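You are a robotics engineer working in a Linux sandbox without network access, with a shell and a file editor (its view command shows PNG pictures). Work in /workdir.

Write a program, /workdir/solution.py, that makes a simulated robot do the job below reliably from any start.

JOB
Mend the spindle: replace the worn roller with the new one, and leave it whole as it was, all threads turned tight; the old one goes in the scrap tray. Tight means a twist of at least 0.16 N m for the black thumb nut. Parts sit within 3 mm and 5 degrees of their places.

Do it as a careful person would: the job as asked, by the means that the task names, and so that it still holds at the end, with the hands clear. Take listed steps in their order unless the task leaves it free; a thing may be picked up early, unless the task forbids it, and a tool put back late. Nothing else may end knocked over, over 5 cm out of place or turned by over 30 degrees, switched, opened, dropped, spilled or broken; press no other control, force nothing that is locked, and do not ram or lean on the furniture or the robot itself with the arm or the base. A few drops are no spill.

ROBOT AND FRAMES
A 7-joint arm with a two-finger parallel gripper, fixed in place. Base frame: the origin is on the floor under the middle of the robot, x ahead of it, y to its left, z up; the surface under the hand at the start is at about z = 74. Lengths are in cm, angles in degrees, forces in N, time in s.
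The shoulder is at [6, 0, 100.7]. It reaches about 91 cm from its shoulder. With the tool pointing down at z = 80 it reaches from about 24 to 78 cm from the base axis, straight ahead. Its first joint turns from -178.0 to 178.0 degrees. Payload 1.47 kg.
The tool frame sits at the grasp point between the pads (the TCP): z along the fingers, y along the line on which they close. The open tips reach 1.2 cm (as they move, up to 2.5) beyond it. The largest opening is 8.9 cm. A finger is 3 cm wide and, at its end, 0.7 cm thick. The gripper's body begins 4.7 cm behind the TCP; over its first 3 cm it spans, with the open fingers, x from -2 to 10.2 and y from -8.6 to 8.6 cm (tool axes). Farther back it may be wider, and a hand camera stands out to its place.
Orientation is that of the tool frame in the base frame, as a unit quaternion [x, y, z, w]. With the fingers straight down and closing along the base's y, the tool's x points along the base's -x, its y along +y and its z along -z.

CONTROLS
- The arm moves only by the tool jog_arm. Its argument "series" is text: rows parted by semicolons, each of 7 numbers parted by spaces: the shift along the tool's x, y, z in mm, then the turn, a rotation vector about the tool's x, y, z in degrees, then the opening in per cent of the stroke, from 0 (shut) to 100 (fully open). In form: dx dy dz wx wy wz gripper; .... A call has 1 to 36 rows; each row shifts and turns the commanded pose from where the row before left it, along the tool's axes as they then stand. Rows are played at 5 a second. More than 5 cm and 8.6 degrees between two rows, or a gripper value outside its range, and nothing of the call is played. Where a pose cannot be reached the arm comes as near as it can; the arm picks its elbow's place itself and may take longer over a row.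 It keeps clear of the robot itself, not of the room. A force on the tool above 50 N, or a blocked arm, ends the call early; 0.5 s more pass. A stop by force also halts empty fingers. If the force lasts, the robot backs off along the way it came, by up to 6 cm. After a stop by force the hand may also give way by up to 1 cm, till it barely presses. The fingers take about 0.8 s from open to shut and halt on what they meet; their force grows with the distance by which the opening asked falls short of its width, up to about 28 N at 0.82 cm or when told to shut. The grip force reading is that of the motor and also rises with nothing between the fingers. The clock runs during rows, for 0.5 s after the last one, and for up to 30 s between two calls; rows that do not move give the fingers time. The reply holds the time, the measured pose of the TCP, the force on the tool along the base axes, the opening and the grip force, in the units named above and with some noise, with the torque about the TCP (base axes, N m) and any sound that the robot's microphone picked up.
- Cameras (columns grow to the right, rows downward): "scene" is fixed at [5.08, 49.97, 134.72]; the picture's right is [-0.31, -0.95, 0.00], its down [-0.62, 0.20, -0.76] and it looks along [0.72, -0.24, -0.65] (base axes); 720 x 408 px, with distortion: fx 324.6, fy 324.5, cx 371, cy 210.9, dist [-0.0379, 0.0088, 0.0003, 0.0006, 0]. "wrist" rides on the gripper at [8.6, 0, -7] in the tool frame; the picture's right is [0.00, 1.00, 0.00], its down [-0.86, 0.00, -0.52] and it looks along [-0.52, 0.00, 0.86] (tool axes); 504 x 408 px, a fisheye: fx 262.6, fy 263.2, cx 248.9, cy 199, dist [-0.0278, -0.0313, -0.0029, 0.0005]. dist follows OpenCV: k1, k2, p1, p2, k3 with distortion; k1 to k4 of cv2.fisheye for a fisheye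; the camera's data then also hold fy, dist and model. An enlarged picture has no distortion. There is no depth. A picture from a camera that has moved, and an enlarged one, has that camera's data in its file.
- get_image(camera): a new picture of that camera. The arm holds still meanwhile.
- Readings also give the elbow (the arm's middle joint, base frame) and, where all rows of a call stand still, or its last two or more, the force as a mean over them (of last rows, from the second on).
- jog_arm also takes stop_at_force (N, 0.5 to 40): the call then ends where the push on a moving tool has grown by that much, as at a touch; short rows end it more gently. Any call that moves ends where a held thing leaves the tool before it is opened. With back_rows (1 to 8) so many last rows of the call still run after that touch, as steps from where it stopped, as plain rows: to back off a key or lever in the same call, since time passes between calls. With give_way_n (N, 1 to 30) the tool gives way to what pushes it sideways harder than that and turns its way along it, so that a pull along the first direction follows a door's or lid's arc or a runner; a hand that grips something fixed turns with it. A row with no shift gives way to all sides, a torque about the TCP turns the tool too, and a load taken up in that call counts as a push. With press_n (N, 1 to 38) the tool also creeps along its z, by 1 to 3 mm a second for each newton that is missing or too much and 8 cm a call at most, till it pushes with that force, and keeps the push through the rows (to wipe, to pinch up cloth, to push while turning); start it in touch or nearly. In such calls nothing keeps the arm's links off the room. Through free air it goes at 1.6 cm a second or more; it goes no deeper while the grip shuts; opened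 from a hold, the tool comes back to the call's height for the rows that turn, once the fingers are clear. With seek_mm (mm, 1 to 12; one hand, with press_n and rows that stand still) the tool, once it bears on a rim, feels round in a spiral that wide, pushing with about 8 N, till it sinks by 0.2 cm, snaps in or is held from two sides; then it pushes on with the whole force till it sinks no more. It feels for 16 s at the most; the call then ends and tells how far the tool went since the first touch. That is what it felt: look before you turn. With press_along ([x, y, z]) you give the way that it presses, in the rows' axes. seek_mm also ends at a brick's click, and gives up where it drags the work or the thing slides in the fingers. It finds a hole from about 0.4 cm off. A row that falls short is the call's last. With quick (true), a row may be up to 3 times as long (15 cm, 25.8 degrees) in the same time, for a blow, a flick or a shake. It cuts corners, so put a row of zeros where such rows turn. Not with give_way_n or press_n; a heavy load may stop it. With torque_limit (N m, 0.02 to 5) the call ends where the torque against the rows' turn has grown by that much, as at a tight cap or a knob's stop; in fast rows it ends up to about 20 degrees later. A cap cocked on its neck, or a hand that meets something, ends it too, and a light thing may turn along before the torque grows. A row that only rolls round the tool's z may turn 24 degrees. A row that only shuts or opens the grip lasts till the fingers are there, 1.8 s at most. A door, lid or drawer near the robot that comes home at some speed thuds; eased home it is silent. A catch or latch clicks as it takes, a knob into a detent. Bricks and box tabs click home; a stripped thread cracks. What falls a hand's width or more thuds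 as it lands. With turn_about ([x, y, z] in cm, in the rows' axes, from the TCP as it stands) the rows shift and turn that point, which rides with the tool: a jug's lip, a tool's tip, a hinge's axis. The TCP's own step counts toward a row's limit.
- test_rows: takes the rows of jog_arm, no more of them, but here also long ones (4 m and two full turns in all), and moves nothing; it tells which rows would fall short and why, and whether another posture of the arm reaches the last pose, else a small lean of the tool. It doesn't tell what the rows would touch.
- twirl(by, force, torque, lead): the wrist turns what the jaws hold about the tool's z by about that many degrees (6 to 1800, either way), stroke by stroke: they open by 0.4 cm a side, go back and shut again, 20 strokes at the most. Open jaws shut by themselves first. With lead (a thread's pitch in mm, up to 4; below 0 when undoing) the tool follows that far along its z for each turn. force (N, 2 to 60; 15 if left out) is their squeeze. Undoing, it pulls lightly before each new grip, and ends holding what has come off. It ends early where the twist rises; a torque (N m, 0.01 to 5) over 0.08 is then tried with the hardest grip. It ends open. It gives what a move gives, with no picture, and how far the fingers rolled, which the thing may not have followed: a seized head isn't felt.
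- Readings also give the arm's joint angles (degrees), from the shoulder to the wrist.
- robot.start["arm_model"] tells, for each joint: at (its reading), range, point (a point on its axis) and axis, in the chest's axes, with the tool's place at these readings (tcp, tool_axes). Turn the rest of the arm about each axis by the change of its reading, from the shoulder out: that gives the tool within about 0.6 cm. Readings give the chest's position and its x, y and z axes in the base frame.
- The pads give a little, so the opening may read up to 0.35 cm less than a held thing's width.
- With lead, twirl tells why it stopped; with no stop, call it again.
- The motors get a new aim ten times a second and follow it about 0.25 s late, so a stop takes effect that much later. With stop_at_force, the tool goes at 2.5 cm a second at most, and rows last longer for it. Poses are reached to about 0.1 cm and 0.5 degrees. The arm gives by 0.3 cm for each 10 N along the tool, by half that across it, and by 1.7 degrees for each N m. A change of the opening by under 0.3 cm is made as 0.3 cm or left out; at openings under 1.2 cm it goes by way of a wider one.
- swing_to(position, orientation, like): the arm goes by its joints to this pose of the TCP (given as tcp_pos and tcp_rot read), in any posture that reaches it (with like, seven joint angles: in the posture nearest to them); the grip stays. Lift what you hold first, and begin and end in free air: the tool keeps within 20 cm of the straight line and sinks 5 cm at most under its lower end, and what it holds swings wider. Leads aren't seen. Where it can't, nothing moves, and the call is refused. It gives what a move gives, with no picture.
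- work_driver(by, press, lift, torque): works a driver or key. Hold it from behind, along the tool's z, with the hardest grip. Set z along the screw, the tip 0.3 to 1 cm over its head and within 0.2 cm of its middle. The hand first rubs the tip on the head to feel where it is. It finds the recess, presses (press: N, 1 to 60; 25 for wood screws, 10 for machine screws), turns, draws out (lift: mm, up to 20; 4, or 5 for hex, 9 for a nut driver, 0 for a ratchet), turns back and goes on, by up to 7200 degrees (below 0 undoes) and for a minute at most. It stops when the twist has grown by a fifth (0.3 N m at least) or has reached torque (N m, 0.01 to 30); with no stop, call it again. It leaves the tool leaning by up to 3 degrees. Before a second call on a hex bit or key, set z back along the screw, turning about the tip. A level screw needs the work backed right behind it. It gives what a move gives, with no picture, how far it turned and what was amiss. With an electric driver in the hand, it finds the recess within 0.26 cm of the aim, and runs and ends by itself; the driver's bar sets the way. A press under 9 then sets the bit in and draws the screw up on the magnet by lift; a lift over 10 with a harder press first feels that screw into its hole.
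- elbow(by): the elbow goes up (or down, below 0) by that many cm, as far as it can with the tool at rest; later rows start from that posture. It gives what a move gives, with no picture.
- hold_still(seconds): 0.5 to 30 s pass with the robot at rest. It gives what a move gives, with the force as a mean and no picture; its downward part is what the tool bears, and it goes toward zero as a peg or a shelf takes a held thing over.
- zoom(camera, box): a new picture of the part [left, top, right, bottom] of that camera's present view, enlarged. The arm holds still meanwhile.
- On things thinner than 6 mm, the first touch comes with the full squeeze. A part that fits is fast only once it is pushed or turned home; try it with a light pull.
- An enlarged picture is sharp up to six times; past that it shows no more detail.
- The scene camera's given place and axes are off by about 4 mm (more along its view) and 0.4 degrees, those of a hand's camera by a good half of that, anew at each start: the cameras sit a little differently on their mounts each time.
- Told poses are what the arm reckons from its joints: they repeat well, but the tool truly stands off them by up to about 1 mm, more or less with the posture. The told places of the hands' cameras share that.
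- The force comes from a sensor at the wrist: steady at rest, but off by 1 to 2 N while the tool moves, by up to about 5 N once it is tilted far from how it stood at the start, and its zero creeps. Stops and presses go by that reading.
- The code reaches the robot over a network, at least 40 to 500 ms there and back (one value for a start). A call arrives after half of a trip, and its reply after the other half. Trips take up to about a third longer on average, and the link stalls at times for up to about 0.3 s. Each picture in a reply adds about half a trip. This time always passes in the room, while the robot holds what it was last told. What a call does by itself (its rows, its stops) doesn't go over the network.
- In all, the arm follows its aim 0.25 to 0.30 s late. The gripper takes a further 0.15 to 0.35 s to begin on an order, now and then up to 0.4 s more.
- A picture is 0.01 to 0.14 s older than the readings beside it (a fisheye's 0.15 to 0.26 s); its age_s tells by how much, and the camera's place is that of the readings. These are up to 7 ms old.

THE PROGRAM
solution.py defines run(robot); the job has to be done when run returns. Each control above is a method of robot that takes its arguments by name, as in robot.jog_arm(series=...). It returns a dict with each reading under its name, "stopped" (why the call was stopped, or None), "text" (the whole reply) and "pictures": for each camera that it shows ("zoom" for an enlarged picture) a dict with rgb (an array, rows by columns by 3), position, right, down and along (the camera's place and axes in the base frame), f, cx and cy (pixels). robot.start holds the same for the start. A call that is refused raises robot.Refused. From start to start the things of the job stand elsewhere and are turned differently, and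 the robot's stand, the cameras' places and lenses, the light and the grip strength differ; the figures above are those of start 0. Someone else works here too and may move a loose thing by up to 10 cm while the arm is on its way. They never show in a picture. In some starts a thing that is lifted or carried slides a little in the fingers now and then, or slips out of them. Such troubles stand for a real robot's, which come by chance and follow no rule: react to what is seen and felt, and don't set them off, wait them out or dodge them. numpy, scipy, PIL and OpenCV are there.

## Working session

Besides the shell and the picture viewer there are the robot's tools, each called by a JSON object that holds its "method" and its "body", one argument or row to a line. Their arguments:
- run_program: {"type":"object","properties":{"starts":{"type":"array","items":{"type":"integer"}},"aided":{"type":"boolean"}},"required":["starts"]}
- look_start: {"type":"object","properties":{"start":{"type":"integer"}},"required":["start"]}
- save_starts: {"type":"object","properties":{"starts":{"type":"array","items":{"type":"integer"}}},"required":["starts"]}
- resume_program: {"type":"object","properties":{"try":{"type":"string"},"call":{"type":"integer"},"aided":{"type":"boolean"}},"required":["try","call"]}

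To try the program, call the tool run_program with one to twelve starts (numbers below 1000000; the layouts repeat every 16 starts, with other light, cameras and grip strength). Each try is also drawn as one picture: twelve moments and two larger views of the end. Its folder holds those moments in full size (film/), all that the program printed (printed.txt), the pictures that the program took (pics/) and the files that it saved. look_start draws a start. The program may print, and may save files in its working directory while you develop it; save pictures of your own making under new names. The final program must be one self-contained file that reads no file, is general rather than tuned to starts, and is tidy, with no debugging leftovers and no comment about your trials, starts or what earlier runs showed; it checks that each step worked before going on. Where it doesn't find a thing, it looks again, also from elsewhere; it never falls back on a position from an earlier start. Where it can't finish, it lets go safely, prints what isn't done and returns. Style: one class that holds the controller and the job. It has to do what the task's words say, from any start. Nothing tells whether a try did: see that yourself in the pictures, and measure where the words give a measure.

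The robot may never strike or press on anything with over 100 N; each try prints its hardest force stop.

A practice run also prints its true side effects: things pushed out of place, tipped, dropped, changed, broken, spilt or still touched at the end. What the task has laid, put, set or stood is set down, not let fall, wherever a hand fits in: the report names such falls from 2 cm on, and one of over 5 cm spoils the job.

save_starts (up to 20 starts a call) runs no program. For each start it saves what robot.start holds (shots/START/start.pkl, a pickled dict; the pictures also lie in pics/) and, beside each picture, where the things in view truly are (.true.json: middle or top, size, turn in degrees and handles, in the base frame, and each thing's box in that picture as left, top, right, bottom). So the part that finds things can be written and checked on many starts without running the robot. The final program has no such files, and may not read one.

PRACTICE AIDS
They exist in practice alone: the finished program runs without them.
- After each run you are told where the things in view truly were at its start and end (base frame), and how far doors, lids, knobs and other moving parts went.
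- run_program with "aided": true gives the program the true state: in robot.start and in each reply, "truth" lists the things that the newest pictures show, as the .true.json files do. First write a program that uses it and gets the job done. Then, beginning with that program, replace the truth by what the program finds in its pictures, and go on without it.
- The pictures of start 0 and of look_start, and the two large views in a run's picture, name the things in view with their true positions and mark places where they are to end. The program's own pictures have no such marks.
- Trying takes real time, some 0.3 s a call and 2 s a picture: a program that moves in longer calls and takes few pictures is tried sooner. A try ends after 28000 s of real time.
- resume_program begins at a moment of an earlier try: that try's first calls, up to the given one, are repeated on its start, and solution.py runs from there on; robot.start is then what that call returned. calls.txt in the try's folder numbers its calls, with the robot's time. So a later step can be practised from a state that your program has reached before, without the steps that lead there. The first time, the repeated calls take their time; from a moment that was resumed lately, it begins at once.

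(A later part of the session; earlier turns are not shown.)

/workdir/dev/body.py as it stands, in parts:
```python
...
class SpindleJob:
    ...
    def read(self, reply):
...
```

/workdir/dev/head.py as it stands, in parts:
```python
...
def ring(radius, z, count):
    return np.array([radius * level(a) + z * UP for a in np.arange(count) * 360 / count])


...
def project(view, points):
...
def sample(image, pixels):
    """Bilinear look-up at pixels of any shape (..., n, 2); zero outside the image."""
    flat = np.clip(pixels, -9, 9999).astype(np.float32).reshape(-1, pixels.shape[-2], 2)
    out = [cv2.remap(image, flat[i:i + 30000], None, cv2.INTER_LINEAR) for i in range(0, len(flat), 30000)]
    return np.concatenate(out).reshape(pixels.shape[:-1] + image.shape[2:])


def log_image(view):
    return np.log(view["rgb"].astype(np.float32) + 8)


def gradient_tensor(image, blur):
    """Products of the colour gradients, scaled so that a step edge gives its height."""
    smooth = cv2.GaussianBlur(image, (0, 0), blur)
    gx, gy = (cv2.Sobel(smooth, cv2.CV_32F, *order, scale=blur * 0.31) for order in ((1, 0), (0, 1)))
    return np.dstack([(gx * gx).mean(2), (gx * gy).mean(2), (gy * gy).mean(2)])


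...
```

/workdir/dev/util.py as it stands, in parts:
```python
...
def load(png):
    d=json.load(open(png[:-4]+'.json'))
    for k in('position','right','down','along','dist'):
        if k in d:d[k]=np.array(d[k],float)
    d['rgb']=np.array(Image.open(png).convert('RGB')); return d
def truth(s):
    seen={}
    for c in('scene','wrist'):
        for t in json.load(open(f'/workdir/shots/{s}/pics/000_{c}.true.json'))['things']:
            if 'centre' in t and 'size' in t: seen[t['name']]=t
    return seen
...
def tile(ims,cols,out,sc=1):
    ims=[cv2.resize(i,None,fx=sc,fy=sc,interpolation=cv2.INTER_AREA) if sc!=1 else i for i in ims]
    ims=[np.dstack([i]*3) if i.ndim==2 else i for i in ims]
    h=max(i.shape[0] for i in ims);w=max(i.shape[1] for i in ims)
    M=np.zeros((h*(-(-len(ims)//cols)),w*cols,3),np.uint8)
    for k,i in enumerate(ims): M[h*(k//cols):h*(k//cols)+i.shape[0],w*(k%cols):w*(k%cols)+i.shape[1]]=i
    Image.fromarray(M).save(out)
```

```bash
cd /workdir && cat dev/body.py && cat dev/dbg.py && cat dev/util.py && cat mont.py
```

```text
def colour_share(colour, tones, bench):
    """How far log colours are of a named colour (0 to 1), with the bench's tone taken as grey."""
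    r, g, b = np.moveaxis(tones - bench, -1, 0)
    red, blue, light = r - g, b - g, (r + g + b) / 3
    grey = ramp(np.hypot(red, blue), 0.45, 0.3)
    return {
        "black": lambda: ramp(light, -0.6, -0.9) * grey,
        "white": lambda: ramp(light, -0.6, -0.4) * grey,
        "green": lambda: ramp(-red, 0.15, 0.3) * ramp(-blue, 0.15, 0.3),
        "blue": lambda: ramp(-red, 0.15, 0.3) * ramp(blue, 0.2, 0.35),
        "red": lambda: ramp(red, 0.3, 0.55) * ramp(-blue / np.maximum(red, 0.1), 0.45, 0.25),
        "orange": lambda: ramp(red, 0.28, 0.4) * ramp(-blue, 0.3, 0.55),
        "brass": lambda: ramp(red, 0.42, 0.3) * ramp(red, -0.1, 0.0) * ramp(-blue, 0.3, 0.5),
        "brown": lambda: ramp(red, 0.12, 0.22) * ramp(-blue, 0.1, 0.2) * ramp(-blue, 0.9, 0.65),
    }[colour]()


def spindle_votes(view, feet):
    """How much the picture looks as if the assembled spindle stood at each of the feet."""
    image = log_image(view)

    def tones(at, points):
        return sample(image, project(view, at[:, None] + points))

    wheel_points = np.vstack([ring(1.5, WHEEL.seat + 0.9, 10), ring(1.8, WHEEL.seat + 0.4, 10)])
    votes = colour_share("green", tones(feet, wheel_points), 0).mean(1)
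    likely = votes > 0.25
    if likely.any():
        around, plate, nut = (tones(feet[likely], points) for points in
                              (ring(8.5, 0, 16), ring(3.3, 0.6, 16), ring(0.8, STACK_TOP - 0.5, 8)))
        light = np.percentile(around.mean(2), 65, axis=1)[:, None]
        tint = np.median(around[..., 2] - around[..., 0], axis=1)[:, None]
        dark_nut = ramp(light - nut.mean(2), 0.4, 0.8) * (nut.min(2) > 1)
        blue_plate = ramp(light - plate.mean(2), 0.1, 0.4) * ramp(plate[..., 2] - plate[..., 0] - tint, 0.05, 0.2)
        votes[likely] *= dark_nut.mean(1) * blue_plate.mean(1)
    return votes * likely


def hand_points(gap):
    """Points on the hand, in the tool frame, at an opening."""
    tip, inner = tip_depth(gap), gap / 2
    boxes = [(-2.6, 2.6, -5.2, 5.2, -8, -4.7), (-3.9, 3.9, -5.2, 5.2, -14, -8), (-4.6, 4.6, -4.6, 4.6, -28, -14),
             (7, 11.5, -1.7, 1.7, -11, -6), (3.5, 9, -0.7, 0.7, -14, -8), (-6.4, -3, -1.8, 1.8, -12.5, -8)]
    for side in (-1, 1):
        boxes += [(-1.5, 1.5, side * inner, side * outer, back, front) for outer, back, front in (
            (inner + 0.8, tip - 1.4, tip), (inner + 1.5, tip - 3.2, tip - 1.4),
            (inner + 3.0, tip - 5.5, tip - 3.2), (5.6 + 0.34 * gap, -8, tip - 5.5))]
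    points = []
    for box in boxes:
        ticks = [np.linspace(a, b, int(abs(b - a) / (0.6 if box[5] > -4 else 1.5)) + 2)
                 for a, b in zip(box[::2], box[1::2])]
        points.append(np.stack(np.meshgrid(*ticks), -1).reshape(-1, 3))
    return np.vstack(points)


def grip_position(part, foot, heading, tilt):
    """The TCP position at which the fingers hold a part standing at foot, clear of its support."""
    crossing = np.array([-0.7 * np.clip(tilt / 15, -1, 1), 0, tip_depth(2 * part.radius)])
    rise = 0.2 + 0.8 * abs(np.sin(np.radians(tilt)))
    return foot + rise * UP - attitude(heading, tilt) @ crossing


def open_gap(part):
    return 2 * part.radius + 1.4


class SpindleJob:
    """The arm's controller and the repair. A step that goes amiss raises RuntimeError."""

    def __init__(self, robot):
        self.robot = robot
        self.lens = robot.start["pictures"]["wrist"]
        self.mount = np.zeros(6)
        self.read(robot.start)
        self.aim_at_reading()
        self.opening = min(self.gap, STROKE)
        model = robot.start["arm_model"]
        joints = np.array(model["point"])
        self.shoulder = np.array(robot.start["chest position"]) + joints[0]
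        upper, fore, _, self.wrist_offset = np.linalg.norm(np.diff(joints[[1, 3, 4, 5, 6]], axis=0), axis=1)
        self.arm_length = upper + fore
        self.hand_length = np.linalg.norm(model["tcp"] - joints[6])
        self.bench = BENCH
        self.foot = None
        self.held = None
        self.on_rod = [WORN, *SPACERS, NUT]
        self.laid = {}

    # ------------------------------------------------------------------ moving

    def read(self, reply):
        self.tcp = np.array(reply["tcp_pos"], float)
        self.axes = Rotation.from_quat(reply["tcp_rot"]).as_matrix()
        self.joints = np.array(reply["joint angles"], float)
        self.force = np.array(reply.get("mean force", reply["force"]), float)
        self.twist = reply["torque"][2]
        self.gap = reply["finger_gap"]
        return reply["stopped"]

    def aim_at_reading(self):
        self.aim, self.aim_axes = self.tcp.copy(), self.axes.copy()

    def bearing(self, point):
        return np.degrees(np.arctan2(point[1] - self.shoulder[1], point[0] - self.shoulder[0]))

    def stance(self):
        """The commanded heading, unwrapped as the wrist is wound, and the commanded tilt."""
        x, y = self.aim_axes[:, 0], self.aim_axes[:, 1]
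        wound = self.bearing(self.tcp) - self.joints[6] - self.joints[4] * np.cos(np.radians(self.joints[5]))
        return wound + wrap(np.degrees(np.arctan2(y[0], -y[1])) - wound), np.degrees(np.arcsin(x[2]))

    def play(self, poses, **options):
        """Runs one row for each (position, axes). Returns why the arm stopped early, or None."""
        for first in range(0, len(poses), 36):
            start, start_axes, rows = self.aim, self.aim_axes, []
            for position, axes in poses[first:first + 36]:
                rows.append([*(10 * (position - self.aim) @ self.aim_axes), *rotvec(self.aim_axes.T @ axes),
                             100 * self.opening / STROKE])
                self.aim, self.aim_axes = position, axes
            series = "; ".join(" ".join(f"{v:.3f}" for v in row) for row in rows)
            stopped = self.read(self.robot.jog_arm(series=series, **options))
            if stopped:
                if "as far along" in stopped and np.allclose(start_axes, self.aim_axes, atol=1e-4):
                    way = unit(self.aim - start)
                    self.aim = start + way * ((self.tcp - start) @ way)
                else:
                    self.aim_at_reading()
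                return stopped
        return None

    def rest(self, rows=3, **options):
        return self.play([(self.aim, self.aim_axes)] * rows, **options)

    def set_gap(self, gap):
        self.opening = min(gap, STROKE)
        self.rest(1)
        self.rest(2)

    def travel(self, *stances, speed=4.5):
        """Eases through free air to each (position, heading, tilt) in turn, and comes to rest."""
        last = np.array([*self.aim, *self.stance()])
        lean = rotvec(attitude(*last[3:]).T @ self.aim_axes)
        poses = []
        for position, heading, tilt in stances:
            goal = np.array([*position, heading, tilt])
            way = goal - last
            size = max(np.linalg.norm(way[:3]) / speed, (np.linalg.norm(way[3:]) + np.linalg.norm(lean)) / 8)
            count = int(1.6 * size) + 1
            for share in (1 - np.cos(np.pi * np.arange(1, count + 1) / count)) / 2:
                at = last + share * way
                poses.append((at[:3], attitude(*at[3:]) @ turn((1 - share) * lean)))
            last, lean = goal, 0 * lean
        stopped = self.play(poses + poses[-1:] * 3)
        self.check_hold()
        if stopped:
            raise RuntimeError(f"a move ended early ({stopped})")

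    def settle(self, position, heading, tilt, tolerance=0.05):
        """Goes a short way to a pose and trims the command until the reading agrees with it."""
        for attempt in range(3):
            if np.linalg.norm(self.aim - position) > 0.005 or attempt:
                self.travel((position, heading, tilt), speed=2)
            askew = np.linalg.norm(rotvec(self.axes.T @ attitude(heading, tilt)))
            if np.linalg.norm(self.tcp - position) < tolerance and askew < 0.5:
                break
            if attempt < 2:
                self.aim_at_reading()

    def safe_above(self, position):
        return np.array([*position[:2], max(position[2], self.bench + 18)])

    def fly(self, position, heading, tilt):
        """Goes up to the height that clears the spindle, across and down to a pose."""
        legs = [(self.safe_above(position), heading, tilt), (position, heading, tilt)]
        if self.aim[2] < self.bench + 17.5:
            legs.insert(0, (self.safe_above(self.aim), *self.stance()))
        self.travel(*legs, speed=3 if self.held else 4.5)

    def creep(self, *legs, force=4.0):
        """Moves straight up or down through (height, step) legs. Tells whether it met something."""
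        heights = [self.aim[2]]
        for height, step in legs:
            count = int(np.ceil(abs(height - heights[-1]) / step))
            heights += list(np.linspace(heights[-1], height, count + 1)[1:])
        poses = [(np.array([*self.aim[:2], z]), self.aim_axes) for z in heights[1:] + heights[-1:]]
        stopped = self.play(poses, stop_at_force=force)
        self.check_hold()
        return stopped is not None

    def check_hold(self):
        if self.held and abs(self.gap - 2 * self.held.radius + 0.05) > 0.4:
            part, self.held = self.held, None
            raise RuntimeError(f"the {part.name} is not in the fingers")

    def take_hold(self, part):
        self.set_gap(0)
        self.held = part
        self.check_hold()

    def let_go(self):
        part, self.held = self.held, None
        self.set_gap(open_gap(part))

    def wrist_for(self, position, axes):
        """Where the wrist joint stands when the arm stretches toward a tool pose."""
        z = axes[:, 2]
        flange = position - self.hand_length * z
        back = self.shoulder - flange
        return flange + self.wrist_offset * unit(back - z * (back @ z))

    def reaches(self, position, axes, spare=0.5):
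        stretch = np.linalg.norm(self.wrist_for(position, axes) - self.shoulder)
        return stretch < self.arm_length - spare and np.hypot(*position[:2]) > 28

    # ------------------------------------------------------------------ seeing

    def remount(self, view, mount=None):
        """A wrist picture with the camera's measured offset from its given place applied."""
        mount = self.mount if mount is None else mount
        axes = np.column_stack([view["right"], view["down"], view["along"]])
        right, down, along = (axes @ turn(mount[3:])).T
        return {**view, "position": view["position"] + axes @ mount[:3], "right": right, "down": down, "along": along}

    def wide_view(self):
        return self.remount(self.robot.get_image(camera="wrist")["pictures"]["wrist"])

    def close_view(self, centre, radius):
        """An enlarged wrist picture of a ball about centre."""
        right, down, along = (self.axes @ CAMERA_AXES).T
        view = self.remount({**self.lens, "position": self.tcp + self.axes @ CAMERA_AT,
                             "right": right, "down": down, "along": along})
        height, width = view["rgb"].shape[:2]
        half = np.clip(view["f"] * radius / np.linalg.norm(centre - view["position"]), 42, 130)
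        u, v = np.clip(project(view, centre), half, [width - half, height - half])
        box = [int(u - half), int(v - half), int(u + half), int(v + half)]
        return self.remount(self.robot.zoom(camera="wrist", box=box)["pictures"]["zoom"])

    def sight(self, view, part, centre, shifts, span, **freedom):
        centre, axis, edges = fit_part(view, part, centre, shifts, span, **freedom)
        eye = view["position"] - centre
        face = axis if axis @ eye > 0 else -axis
        u = unit(np.cross(face, eye))
        c, s, _ = ring(part.band, 0, 24).T[..., None]
        band = centre + face * part.height / 2 + c * u + s * np.cross(face, u)
        tones = sample(log_image(view), project(view, band))
        return Sighting(centre, axis, edges, colour_share(part.colour, tones, self.bench_tone).mean())

    def sight_upright(self, part, foot, span):
        """Looks for a part that stands within span of foot."""
        centre = foot + part.height / 2 * UP
        view = self.close_view(centre, np.hypot(part.radius, part.height / 2) + span + 0.3)
        return self.sight(view, part, centre, np.eye(3)[:2], span, loose=[unit(centre - view["position"])])

    def sight_held(self):
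        """Finds where the held part sits in the fingers."""
        part = self.held
        x, y, z = self.axes.T
        centre, axis = self.tcp + self.axes @ self.held_at, self.axes @ self.held_axis
        view = self.close_view(centre, np.hypot(part.radius, part.height / 2) + 1.0)
        axes = [turn(y * angle) @ axis for angle in range(-30, 31, 5)]
        return self.sight(view, part, centre, [x, z], 1.0, axes=axes, loose=[y], swivels=[y])

    @staticmethod
    def convincing(sighting):
        return sighting.edges > 0.25 and sighting.colour > 0.4

    # ------------------------------------------------------------------ the bench

    def find_spindle(self):
        """Finds the spindle roughly, then checks it from above; looks round where that fails."""
        ticks = np.arange(-90, 90, 0.5)
        feet = np.stack([*np.meshgrid(ticks, ticks), np.full((len(ticks),) * 2, self.bench)], -1).reshape(-1, 3)
        distance = np.hypot(feet[:, 0], feet[:, 1])
        feet = feet[(distance > 30) & (distance < 88) & (feet[:, 0] > -10)]
        views = list(self.robot.start["pictures"].values())
        for heading in (0, 35, -35, 70, -70, None):
            votes = sum(spindle_votes(view, feet) for view in views)
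            if votes.max() > 0.2:
                self.foot = feet[votes.argmax()]
                heading_there = self.bearing(self.foot)
                self.swing(self.lookout(0), heading_there, 15)
                near = feet[np.linalg.norm(feet - self.foot, axis=1) < 6]
                votes = spindle_votes(self.wide_view(), near)
                if votes.max() > 0.2:
                    self.foot = np.average(near, 0, np.maximum(votes - 0.8 * votes.max(), 0))
                    return
                feet = feet[np.linalg.norm(feet - self.foot, axis=1) > 3]
            if heading is not None:
                self.swing(self.shoulder + 34 * level(heading) + 10 * UP, heading, 35)
                views = [self.wide_view(), self.robot.get_image(camera="scene")["pictures"]["scene"]]
        raise RuntimeError("the spindle was not found")

    def swing(self, position, heading, tilt):
        axes = attitude(heading, tilt)
        self.read(self.robot.swing_to(position=position.tolist(), orientation=Rotation.from_matrix(axes).as_quat().tolist(),
                                      like=[float(self.bearing(position)), 10, 0, 90, 0, 60, 0]))
        self.aim, self.aim_axes = position, axes
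        self.rest()

    def lookout(self, sideways):
        heading = self.bearing(self.foot)
        return self.foot - 15 * level(heading) + sideways * level(heading + 90) + 31 * UP

    def survey(self):
        self.views = []
        self.opening = STROKE
        for sideways in (-10, 10):
            self.fly(self.lookout(sideways), self.bearing(self.foot), 15)
            self.views.append(self.wide_view())
        view = self.views[0]
        self.bench_tone = np.median(sample(log_image(view), project(view, self.foot + ring(8, 0, 60))), 0)

    def measure_spindle(self):
        """Feels the spindle's height, then finds its axis and the wrist camera's true place."""
        heading = self.bearing(self.foot)
        self.opening = STROKE
        self.fly(self.foot + 18.5 * UP, heading, 0)
        seen = self.sight_upright(NUT, self.foot + NUT.seat * UP, 1.8)
        if not self.convincing(seen):
            raise RuntimeError("the thumb nut was not seen on the spindle")
        self.foot = np.array([*seen.centre[:2], self.bench])
        sightings = []
        for roll in (-80, 80, 0):
            self.travel((self.foot + 18 * UP, heading + roll, 0))
            sightings.append(self.nut_in_camera())
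        top = self.fit_mount(sightings, self.bench + NUT.seat + NUT.height / 2, 1.0)
        self.foot = np.array([*top[:2], self.bench])
        self.bench = self.feel_top(top[2] + NUT.height / 2 + 1.0) - STACK_TOP
        self.foot = np.array([*top[:2], self.bench])
        self.set_gap(STROKE)
        self.travel((self.foot + 15 * UP, heading, 0))
        sightings.append(self.nut_in_camera())
        top = self.fit_mount(sightings, self.bench + NUT.seat + NUT.height / 2, 0.01)
        self.foot = np.array([*top[:2], self.bench])

    def nut_in_camera(self):
        """The camera's given pose, and the nut's centre in the camera's own axes."""
        centre = self.foot + (NUT.seat + NUT.height / 2) * UP
        view = self.close_view(centre, 2.8)
        seen = self.sight(view, NUT, centre, np.eye(3)[:2], 1.0, loose=[unit(centre - view["position"])])
        if not self.convincing(seen):
            raise RuntimeError("the thumb nut was not seen on the spindle")
        axes = np.column_stack([view["right"], view["down"], view["along"]])
        given = axes @ turn(self.mount[3:]).T
        return view["position"] - given @ self.mount[:3], given, (seen.centre - view["position"]) @ axes

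    def fit_mount(self, sightings, height, height_doubt):
        def residuals(x):
            out = [x[:3] / 0.4, x[3:6] / 0.3, [(x[8] - height) / height_doubt]]
            for position, axes, seen in sightings:
                miss = ((x[6:] - position) @ axes - x[:3]) @ turn(x[3:6]) - seen
                depth = miss @ unit(seen)
                out += [(miss - depth * unit(seen)) / 0.01, [depth / 0.06]]
            return np.concatenate(out)

        x = optimize.least_squares(residuals, [*self.mount, *self.foot[:2], height], loss="soft_l1", f_scale=2).x
        self.mount = x[:6]
        return x[6:]

    def feel_top(self, above):
        """The height of the nut's top, felt with shut fingers from a height above it."""
        self.opening = 0
        self.fly(self.foot + 18.5 * UP, self.bearing(self.foot), 0)
        self.rest()
        if not self.creep((above + tip_depth(0), 0.4), (above - 3 + tip_depth(0), 0.1), force=3):
            raise RuntimeError("the top of the spindle was not felt")
        top = self.tcp[2] - tip_depth(0)
        self.travel((self.aim + 2 * UP, *self.stance()))
        return top

    def run(self):
        self.find_spindle()
        self.survey()
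        self.measure_spindle()


np.set_printoptions(precision=3, suppress=True, linewidth=170)
class Dev(SpindleJob):
    def read(self, reply):
        self.t = reply['time_s']; self.reply = reply
        return super().read(reply)
    def sight(self, view, part, *a, **k):
        s = super().sight(view, part, *a, **k)
        print(f'  [{self.robot._n}] t{self.t:.0f} sight {part.name} c{s.centre} ax{s.axis} e{s.edges:.2f} col{s.colour:.2f}')
        return s
    def fit_mount(self, *a):
        r = super().fit_mount(*a); print('  mount', self.mount, 'nut', r); return r
def run(robot):
    j = Dev(robot); j.run(); print('foot', j.foot)
import json,pickle,glob,numpy as np,cv2
from PIL import Image
def load(png):
    d=json.load(open(png[:-4]+'.json'))
    for k in('position','right','down','along','dist'):
        if k in d:d[k]=np.array(d[k],float)
    d['rgb']=np.array(Image.open(png).convert('RGB')); return d
def truth(s):
    seen={}
    for c in('scene','wrist'):
        for t in json.load(open(f'/workdir/shots/{s}/pics/000_{c}.true.json'))['things']:
            if 'centre' in t and 'size' in t: seen[t['name']]=t
    return seen
def start(s): return pickle.load(open(f'/workdir/shots/{s}/start.pkl','rb'))
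def tile(ims,cols,out,sc=1):
    ims=[cv2.resize(i,None,fx=sc,fy=sc,interpolation=cv2.INTER_AREA) if sc!=1 else i for i in ims]
    ims=[np.dstack([i]*3) if i.ndim==2 else i for i in ims]
    h=max(i.shape[0] for i in ims);w=max(i.shape[1] for i in ims)
    M=np.zeros((h*(-(-len(ims)//cols)),w*cols,3),np.uint8)
    for k,i in enumerate(ims): M[h*(k//cols):h*(k//cols)+i.shape[0],w*(k%cols):w*(k%cols)+i.shape[1]]=i
    Image.fromarray(M).save(out)
import sys
from PIL import Image, ImageDraw
out=sys.argv[1]; cols=int(sys.argv[2]); sc=float(sys.argv[3]); fs=sys.argv[4:]
ims=[Image.open(f).convert('RGB') for f in fs]
ims=[i.resize((int(i.width*sc),int(i.height*sc)),Image.LANCZOS) for i in ims]
w=max(i.width for i in ims);h=max(i.height for i in ims)
M=Image.new('RGB',(w*cols,h*(-(-len(ims)//cols))))
for k,i in enumerate(ims):
    M.paste(i,(w*(k%cols),h*(k//cols))); ImageDraw.Draw(M).text((w*(k%cols)+3,h*(k//cols)+3),fs[k].split('/')[-1],fill=(255,255,0))
M.save(out)
```

```bash
cd /workdir && ls runs/010_start0 runs/010_start0/pics && cat runs/010_start0/calls.txt | cut -c1-160 && python3 -c "
import sys; sys.path.insert(0,'dev')
from util import *
for k,v in truth(0).items(): print(k,v)
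"
```

```text
runs/010_start0:
calls.txt
film
film.png
pics
printed.txt
solution.py

runs/010_start0/pics:
000_scene.json
000_scene.png
000_wrist.json
000_wrist.png
004_wrist.json
004_wrist.png
006_wrist.json
006_wrist.png
009_wrist.json
009_wrist.png
011_zoom.json
011_zoom.png
014_zoom.json
014_zoom.png
017_zoom.json
017_zoom.png
020_zoom.json
020_zoom.png
030_zoom.json
030_zoom.png
1 4.2 s swing_to
2 5.4 s jog_arm
3 5.5 s get_image
4 7.7 s jog_arm
5 7.8 s get_image
6 10.8 s jog_arm
7 10.9 s get_image
8 13.9 s jog_arm
9 14.0 s zoom
10 18.9 s jog_arm
11 19.0 s zoom
12 27.1 s jog_arm
13 27.2 s zoom
14 32.2 s jog_arm
15 32.2 s zoom
16 34.2 s jog_arm
17 35.4 s jog_arm
18 39.4 s jog_arm
19 40.8 s jog_arm
20 42.6 s jog_arm
21 43.6 s jog_arm
22 45.1 s jog_arm
23 45.2 s zoom
new roller {'name': 'new roller', 'centre': [47.3, 0.4, 75.4], 'size': [3.0, 2.9, 2.8], 'yaw': -5.0, 'tilt': 0, 'foot_top_z': [74.0, 76.8], 'box': [236, 136, 256, 160]}
green guide wheel {'name': 'green guide wheel', 'centre': [56.6, 7.1, 80.1], 'size': [4.0, 3.8, 1.0], 'yaw': -45.0, 'tilt': 0, 'foot_top_z': [79.6, 80.6], 'box': [275, 202, 301, 225]}
brass sleeve {'name': 'brass sleeve', 'centre': [56.6, 7.1, 81.5], 'size': [1.6, 1.5, 1.8], 'yaw': -45.0, 'tilt': 0, 'foot_top_z': [80.6, 82.4]}
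ball bearing {'name': 'ball bearing', 'centre': [56.6, 7.1, 82.9], 'size': [2.2, 2.1, 1.1], 'yaw': -45.0, 'tilt': 0, 'foot_top_z': [82.4, 83.5]}
orange collar {'name': 'orange collar', 'centre': [56.6, 7.1, 84.1], 'size': [2.5, 2.4, 1.2], 'yaw': -45.0, 'tilt': 0, 'foot_top_z': [83.5, 84.7]}
white drive gear {'name': 'white drive gear', 'centre': [56.6, 7.1, 85.3], 'size': [3.6, 3.4, 1.2], 'yaw': -45.0, 'tilt': 0, 'foot_top_z': [84.7, 85.9], 'box': [279, 222, 306, 244]}
black thumb nut {'name': 'black thumb nut', 'centre': [56.6, 7.1, 86.7], 'size': [3.0, 2.9, 1.4], 'yaw': -45.0, 'tilt': 0, 'foot_top_z': [86.0, 87.4], 'box': [283, 229, 306, 252]}
worn roller {'name': 'worn roller', 'centre': [56.6, 7.1, 78.2], 'size': [3.0, 2.9, 2.8], 'yaw': -45.0, 'tilt': 0, 'foot_top_z': [76.8, 79.6], 'box': [277, 196, 294, 206]}
scrap tray {'name': 'scrap tray', 'centre': [38.5, 6.7, 75.2], 'size': [9.0, 11.0, 2.5], 'yaw': -45.0, 'tilt': 0, 'foot_top_z': [74.0, 76.5], 'box': [243, 49, 337, 140]}
feed spindle leaflet {'name': 'feed spindle leaflet', 'centre': [69.8, 20.4, 87.3], 'size': [42.0, 19.3, 26.5], 'yaw': -42.0, 'tilt': 0, 'foot_top_z': [74.0, 100.5], 'box': [242, 148, 494, 367]}
ink cube {'name': 'ink cube', 'centre': [64.0, -20.2, 74.9], 'size': [3.3, 3.3, 1.9], 'yaw': -45.0, 'tilt': 0, 'foot_top_z': [74.0, 75.9], 'box': [133, 218, 156, 241]}
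```

View /workdir/start0/pics/000_scene.png

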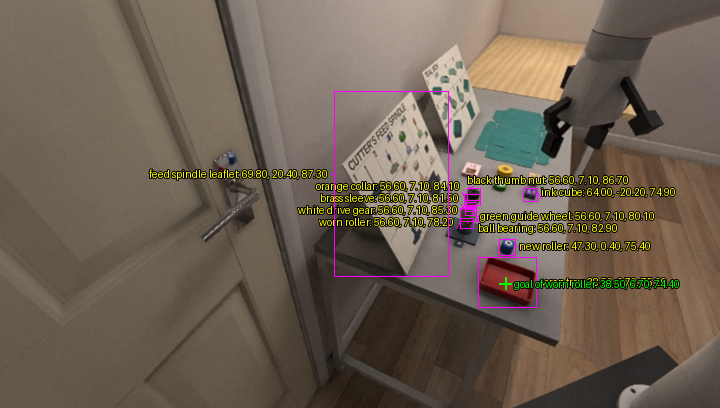

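```bash
cd /workdir && python3 mont.py pics/a.png 4 0.9 runs/010_start0/pics/00{6,9}_wrist.png runs/010_start1/pics/00{6,9}_wrist.png runs/010_start4/pics/00{6,9}_wrist.png runs/010_start6/pics/00{6,9}_wrist.png runs/010_start7/pics/00{6,9}_wrist.png runs/010_start10/pics/00{6,9}_wrist.png runs/010_start11/pics/00{6,9}_wrist.png runs/010_start15/pics/00{6,9}_wrist.png 2>&1 | tail -3; python3 - <<'E'
import sys; sys.path.insert(0,'/workdir/dev')
from util import *
for s in range(16):
    t=truth(s)
    f=np.array(t['black thumb nut']['centre'][:2])
    def rel(n):
        if n not in t: return None
        return np.round(np.array(t[n]['centre'][:2])-f,1).tolist(), t[n]['yaw']
    print(s,f,round(np.hypot(*f)), t['black thumb nut']['yaw'],'new',rel('new roller'),'tray',rel('scrap tray'),'leaf',rel('feed spindle leaflet'))
E
```

```text
0 [56.6  7.1] 57 -45.0 new ([-9.3, -6.7], -5.0) tray ([-18.1, -0.4], -45.0) leaf ([13.2, 13.3], -42.0)
1 [63.6 21.2] 67 -45.0 new ([0.6, -22.1], -1.0) tray None leaf None
2 [67.2 10.6] 68 -45.0 new ([7.9, -16.4], -127.0) tray None leaf None
3 [ 65. -35.] 74 -90.0 new ([-13.0, -17.5], 54.0) tray ([-13.0, 12.5], -90.0) leaf None
4 [74.2  3.5] 74 -45.0 new ([0.0, 9.1], -22.0) tray None leaf None
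5 [67.2 17.7] 69 -45.0 new ([-4.4, -7.0], -118.0) tray None leaf None
6 [70.7 14.1] 72 -45.0 new ([5.0, -8.2], 165.0) tray ([-18.0, -0.3], -45.0) leaf None
7 [55. 40.] 68 -90.0 new ([4.5, -16.7], -30.0) tray None leaf None
8 [67.2 -3.5] 67 -45.0 new ([-6.5, -8.3], -10.0) tray ([-18.1, -0.4], -45.0) leaf None
9 [56.6 14.1] 58 -45.0 new ([-10.4, -8.9], 93.0) tray ([-18.1, -0.3], -45.0) leaf None
10 [60.1 10.6] 61 -45.0 new ([-6.7, 10.3], 41.0) tray None leaf None
11 [74.2 10.6] 75 -45.0 new ([-14.7, 10.7], 11.0) tray None leaf None
12 [67.2 10.6] 68 -45.0 new ([3.8, -8.8], -33.0) tray None leaf None
13 [60.1 10.6] 61 -45.0 new ([8.0, -13.2], -134.0) tray ([-18.0, -0.3], -45.0) leaf None
14 [74.2 10.6] 75 -45.0 new ([-14.0, 3.5], -152.0) tray None leaf None
15 [70.7  7.1] 71 -45.0 new ([-12.7, -16.8], -70.0) tray ([-10.2, -1.7], -168.0) leaf None
```

View /workdir/pics/a.png

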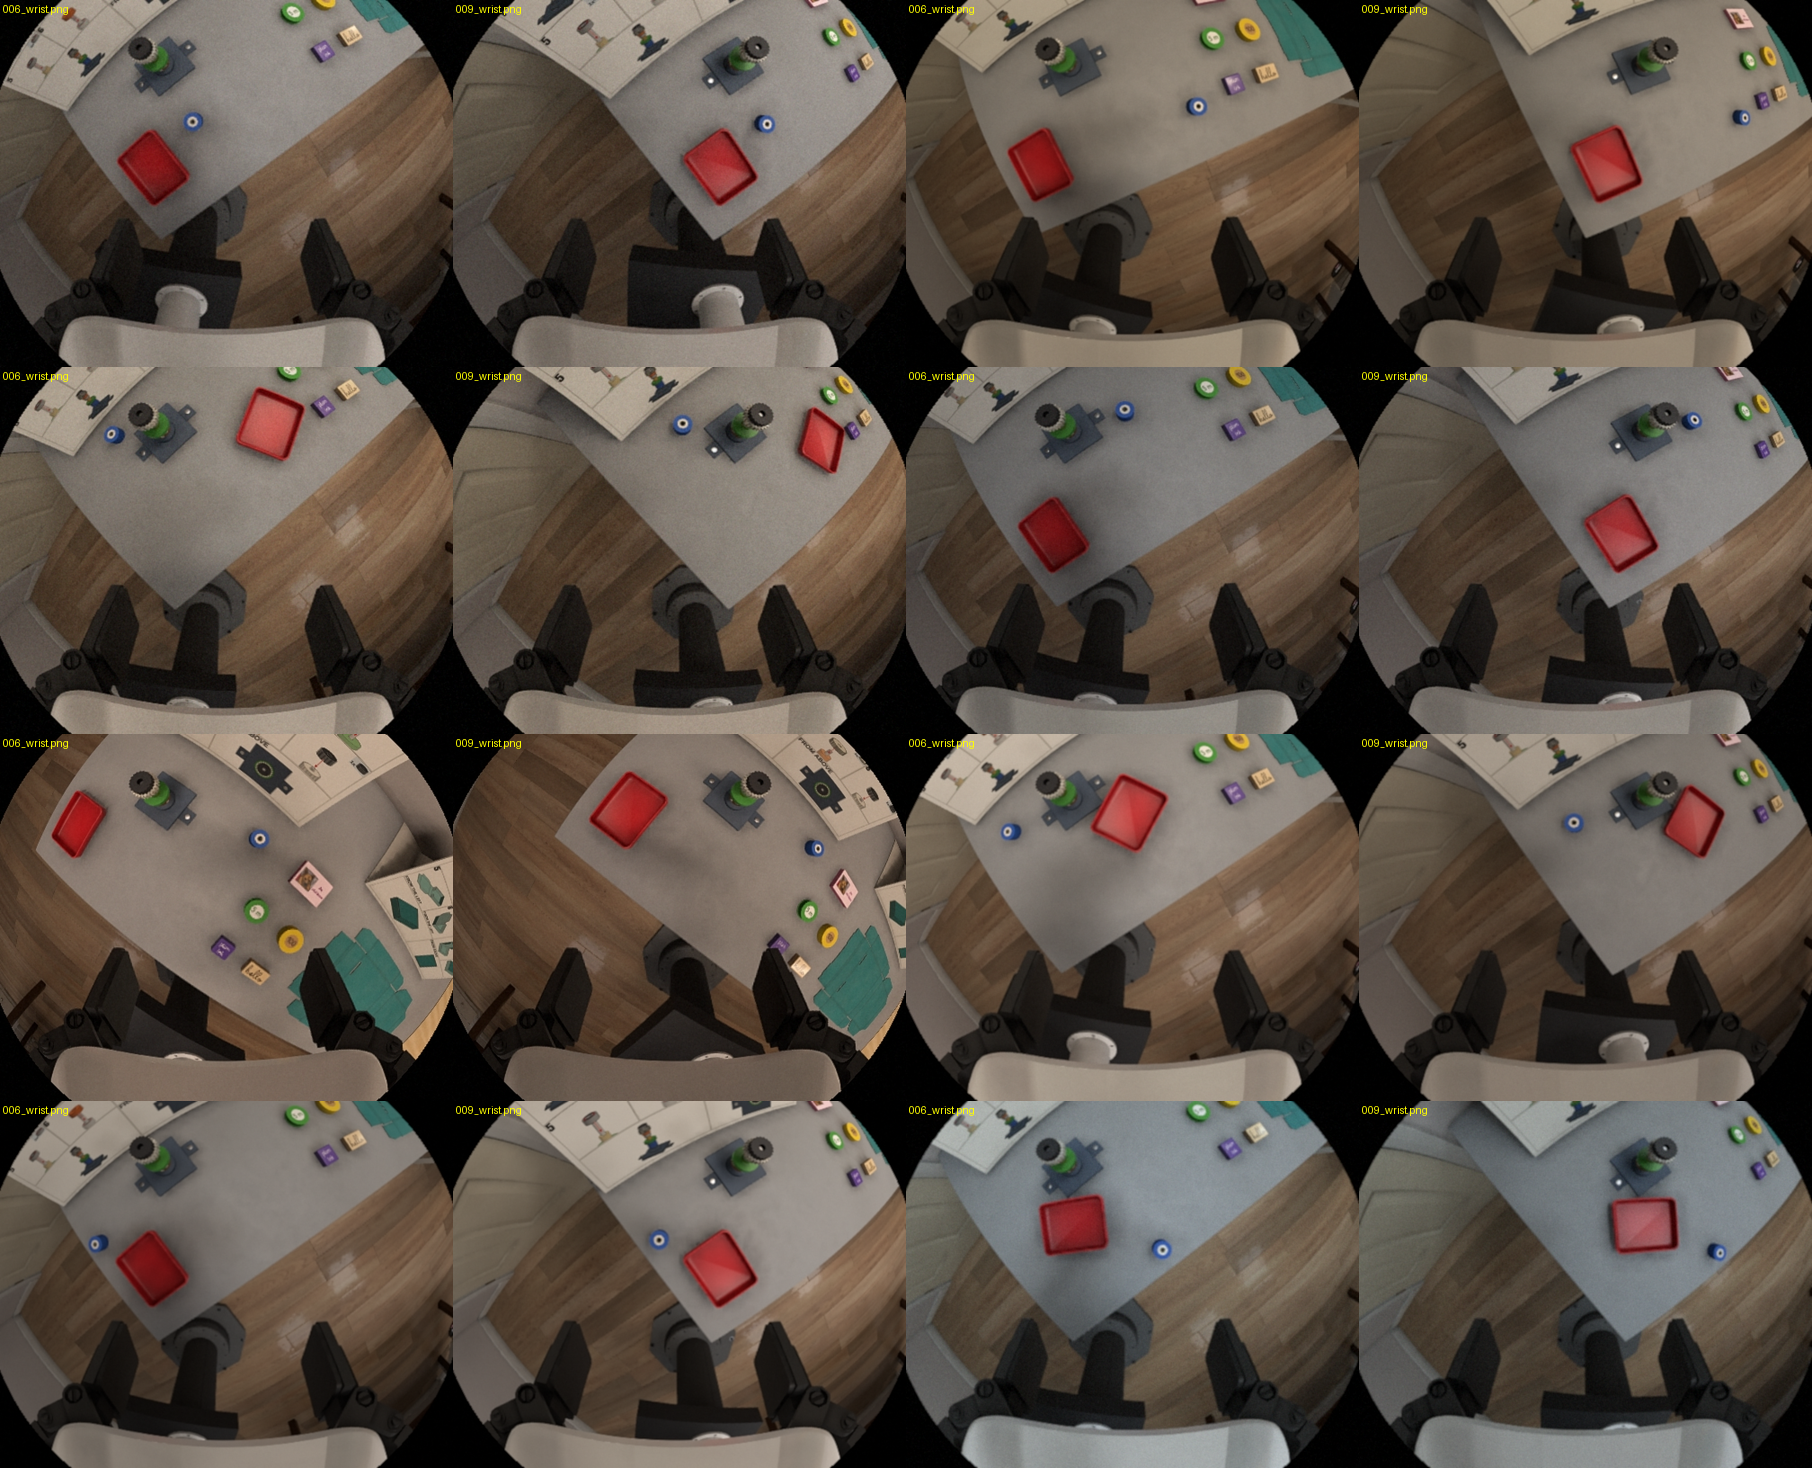

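```bash
cd /workdir && cat > dev/m1.py <<'E'
import sys; sys.path.insert(0,'/workdir/dev')
from util import *
exec(open('/workdir/dev/head.py').read()); exec(open('/workdir/dev/body.py').read())
CELL=0.5
ims=[]
for s in (0,1,4,7,10,15):
    t=truth(s); foot=np.array([*t['black thumb nut']['centre'][:2],74.])
    ticks=np.arange(-42,42,CELL)
    cells=foot+np.stack([*np.meshgrid(ticks,ticks),np.zeros((len(ticks),)*2)],-1)
    v=load(f'/workdir/runs/010_start{s}/pics/006_wrist.png')
    img=cv2.GaussianBlur(log_image(v),(0,0),1.2)
    tone=np.median(sample(img,project(v,foot+ring(8,0,60))),0)
    d=img-tone
    r,g,b=np.moveaxis(d,-1,0)
    red,blue,light=r-g,b-g,d.mean(2)
    T=gradient_tensor(log_image(v),1.5); e=np.sqrt(T[...,0]+T[...,2])
    f=lambda a,k:np.clip(128+a*k,0,255).astype(np.uint8)[:260]
    ims+=[f(red,600),f(blue,600),f(light,200),np.clip(e*2000,0,255).astype(np.uint8)[:260]]
    print(s,tone)
tile(ims,4,'/workdir/pics/a.png',0.9)
E
python3 dev/m1.py
```

```text
0 [4.90326   4.8593035 4.8124924]
1 [4.8990164 4.8279963 4.7232876]
4 [4.9498844 4.8906183 4.810051 ]
7 [4.980035  4.8732796 4.775649 ]
10 [4.9826336 4.892481  4.835155 ]
15 [4.906041  4.9384193 4.965127 ]
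```

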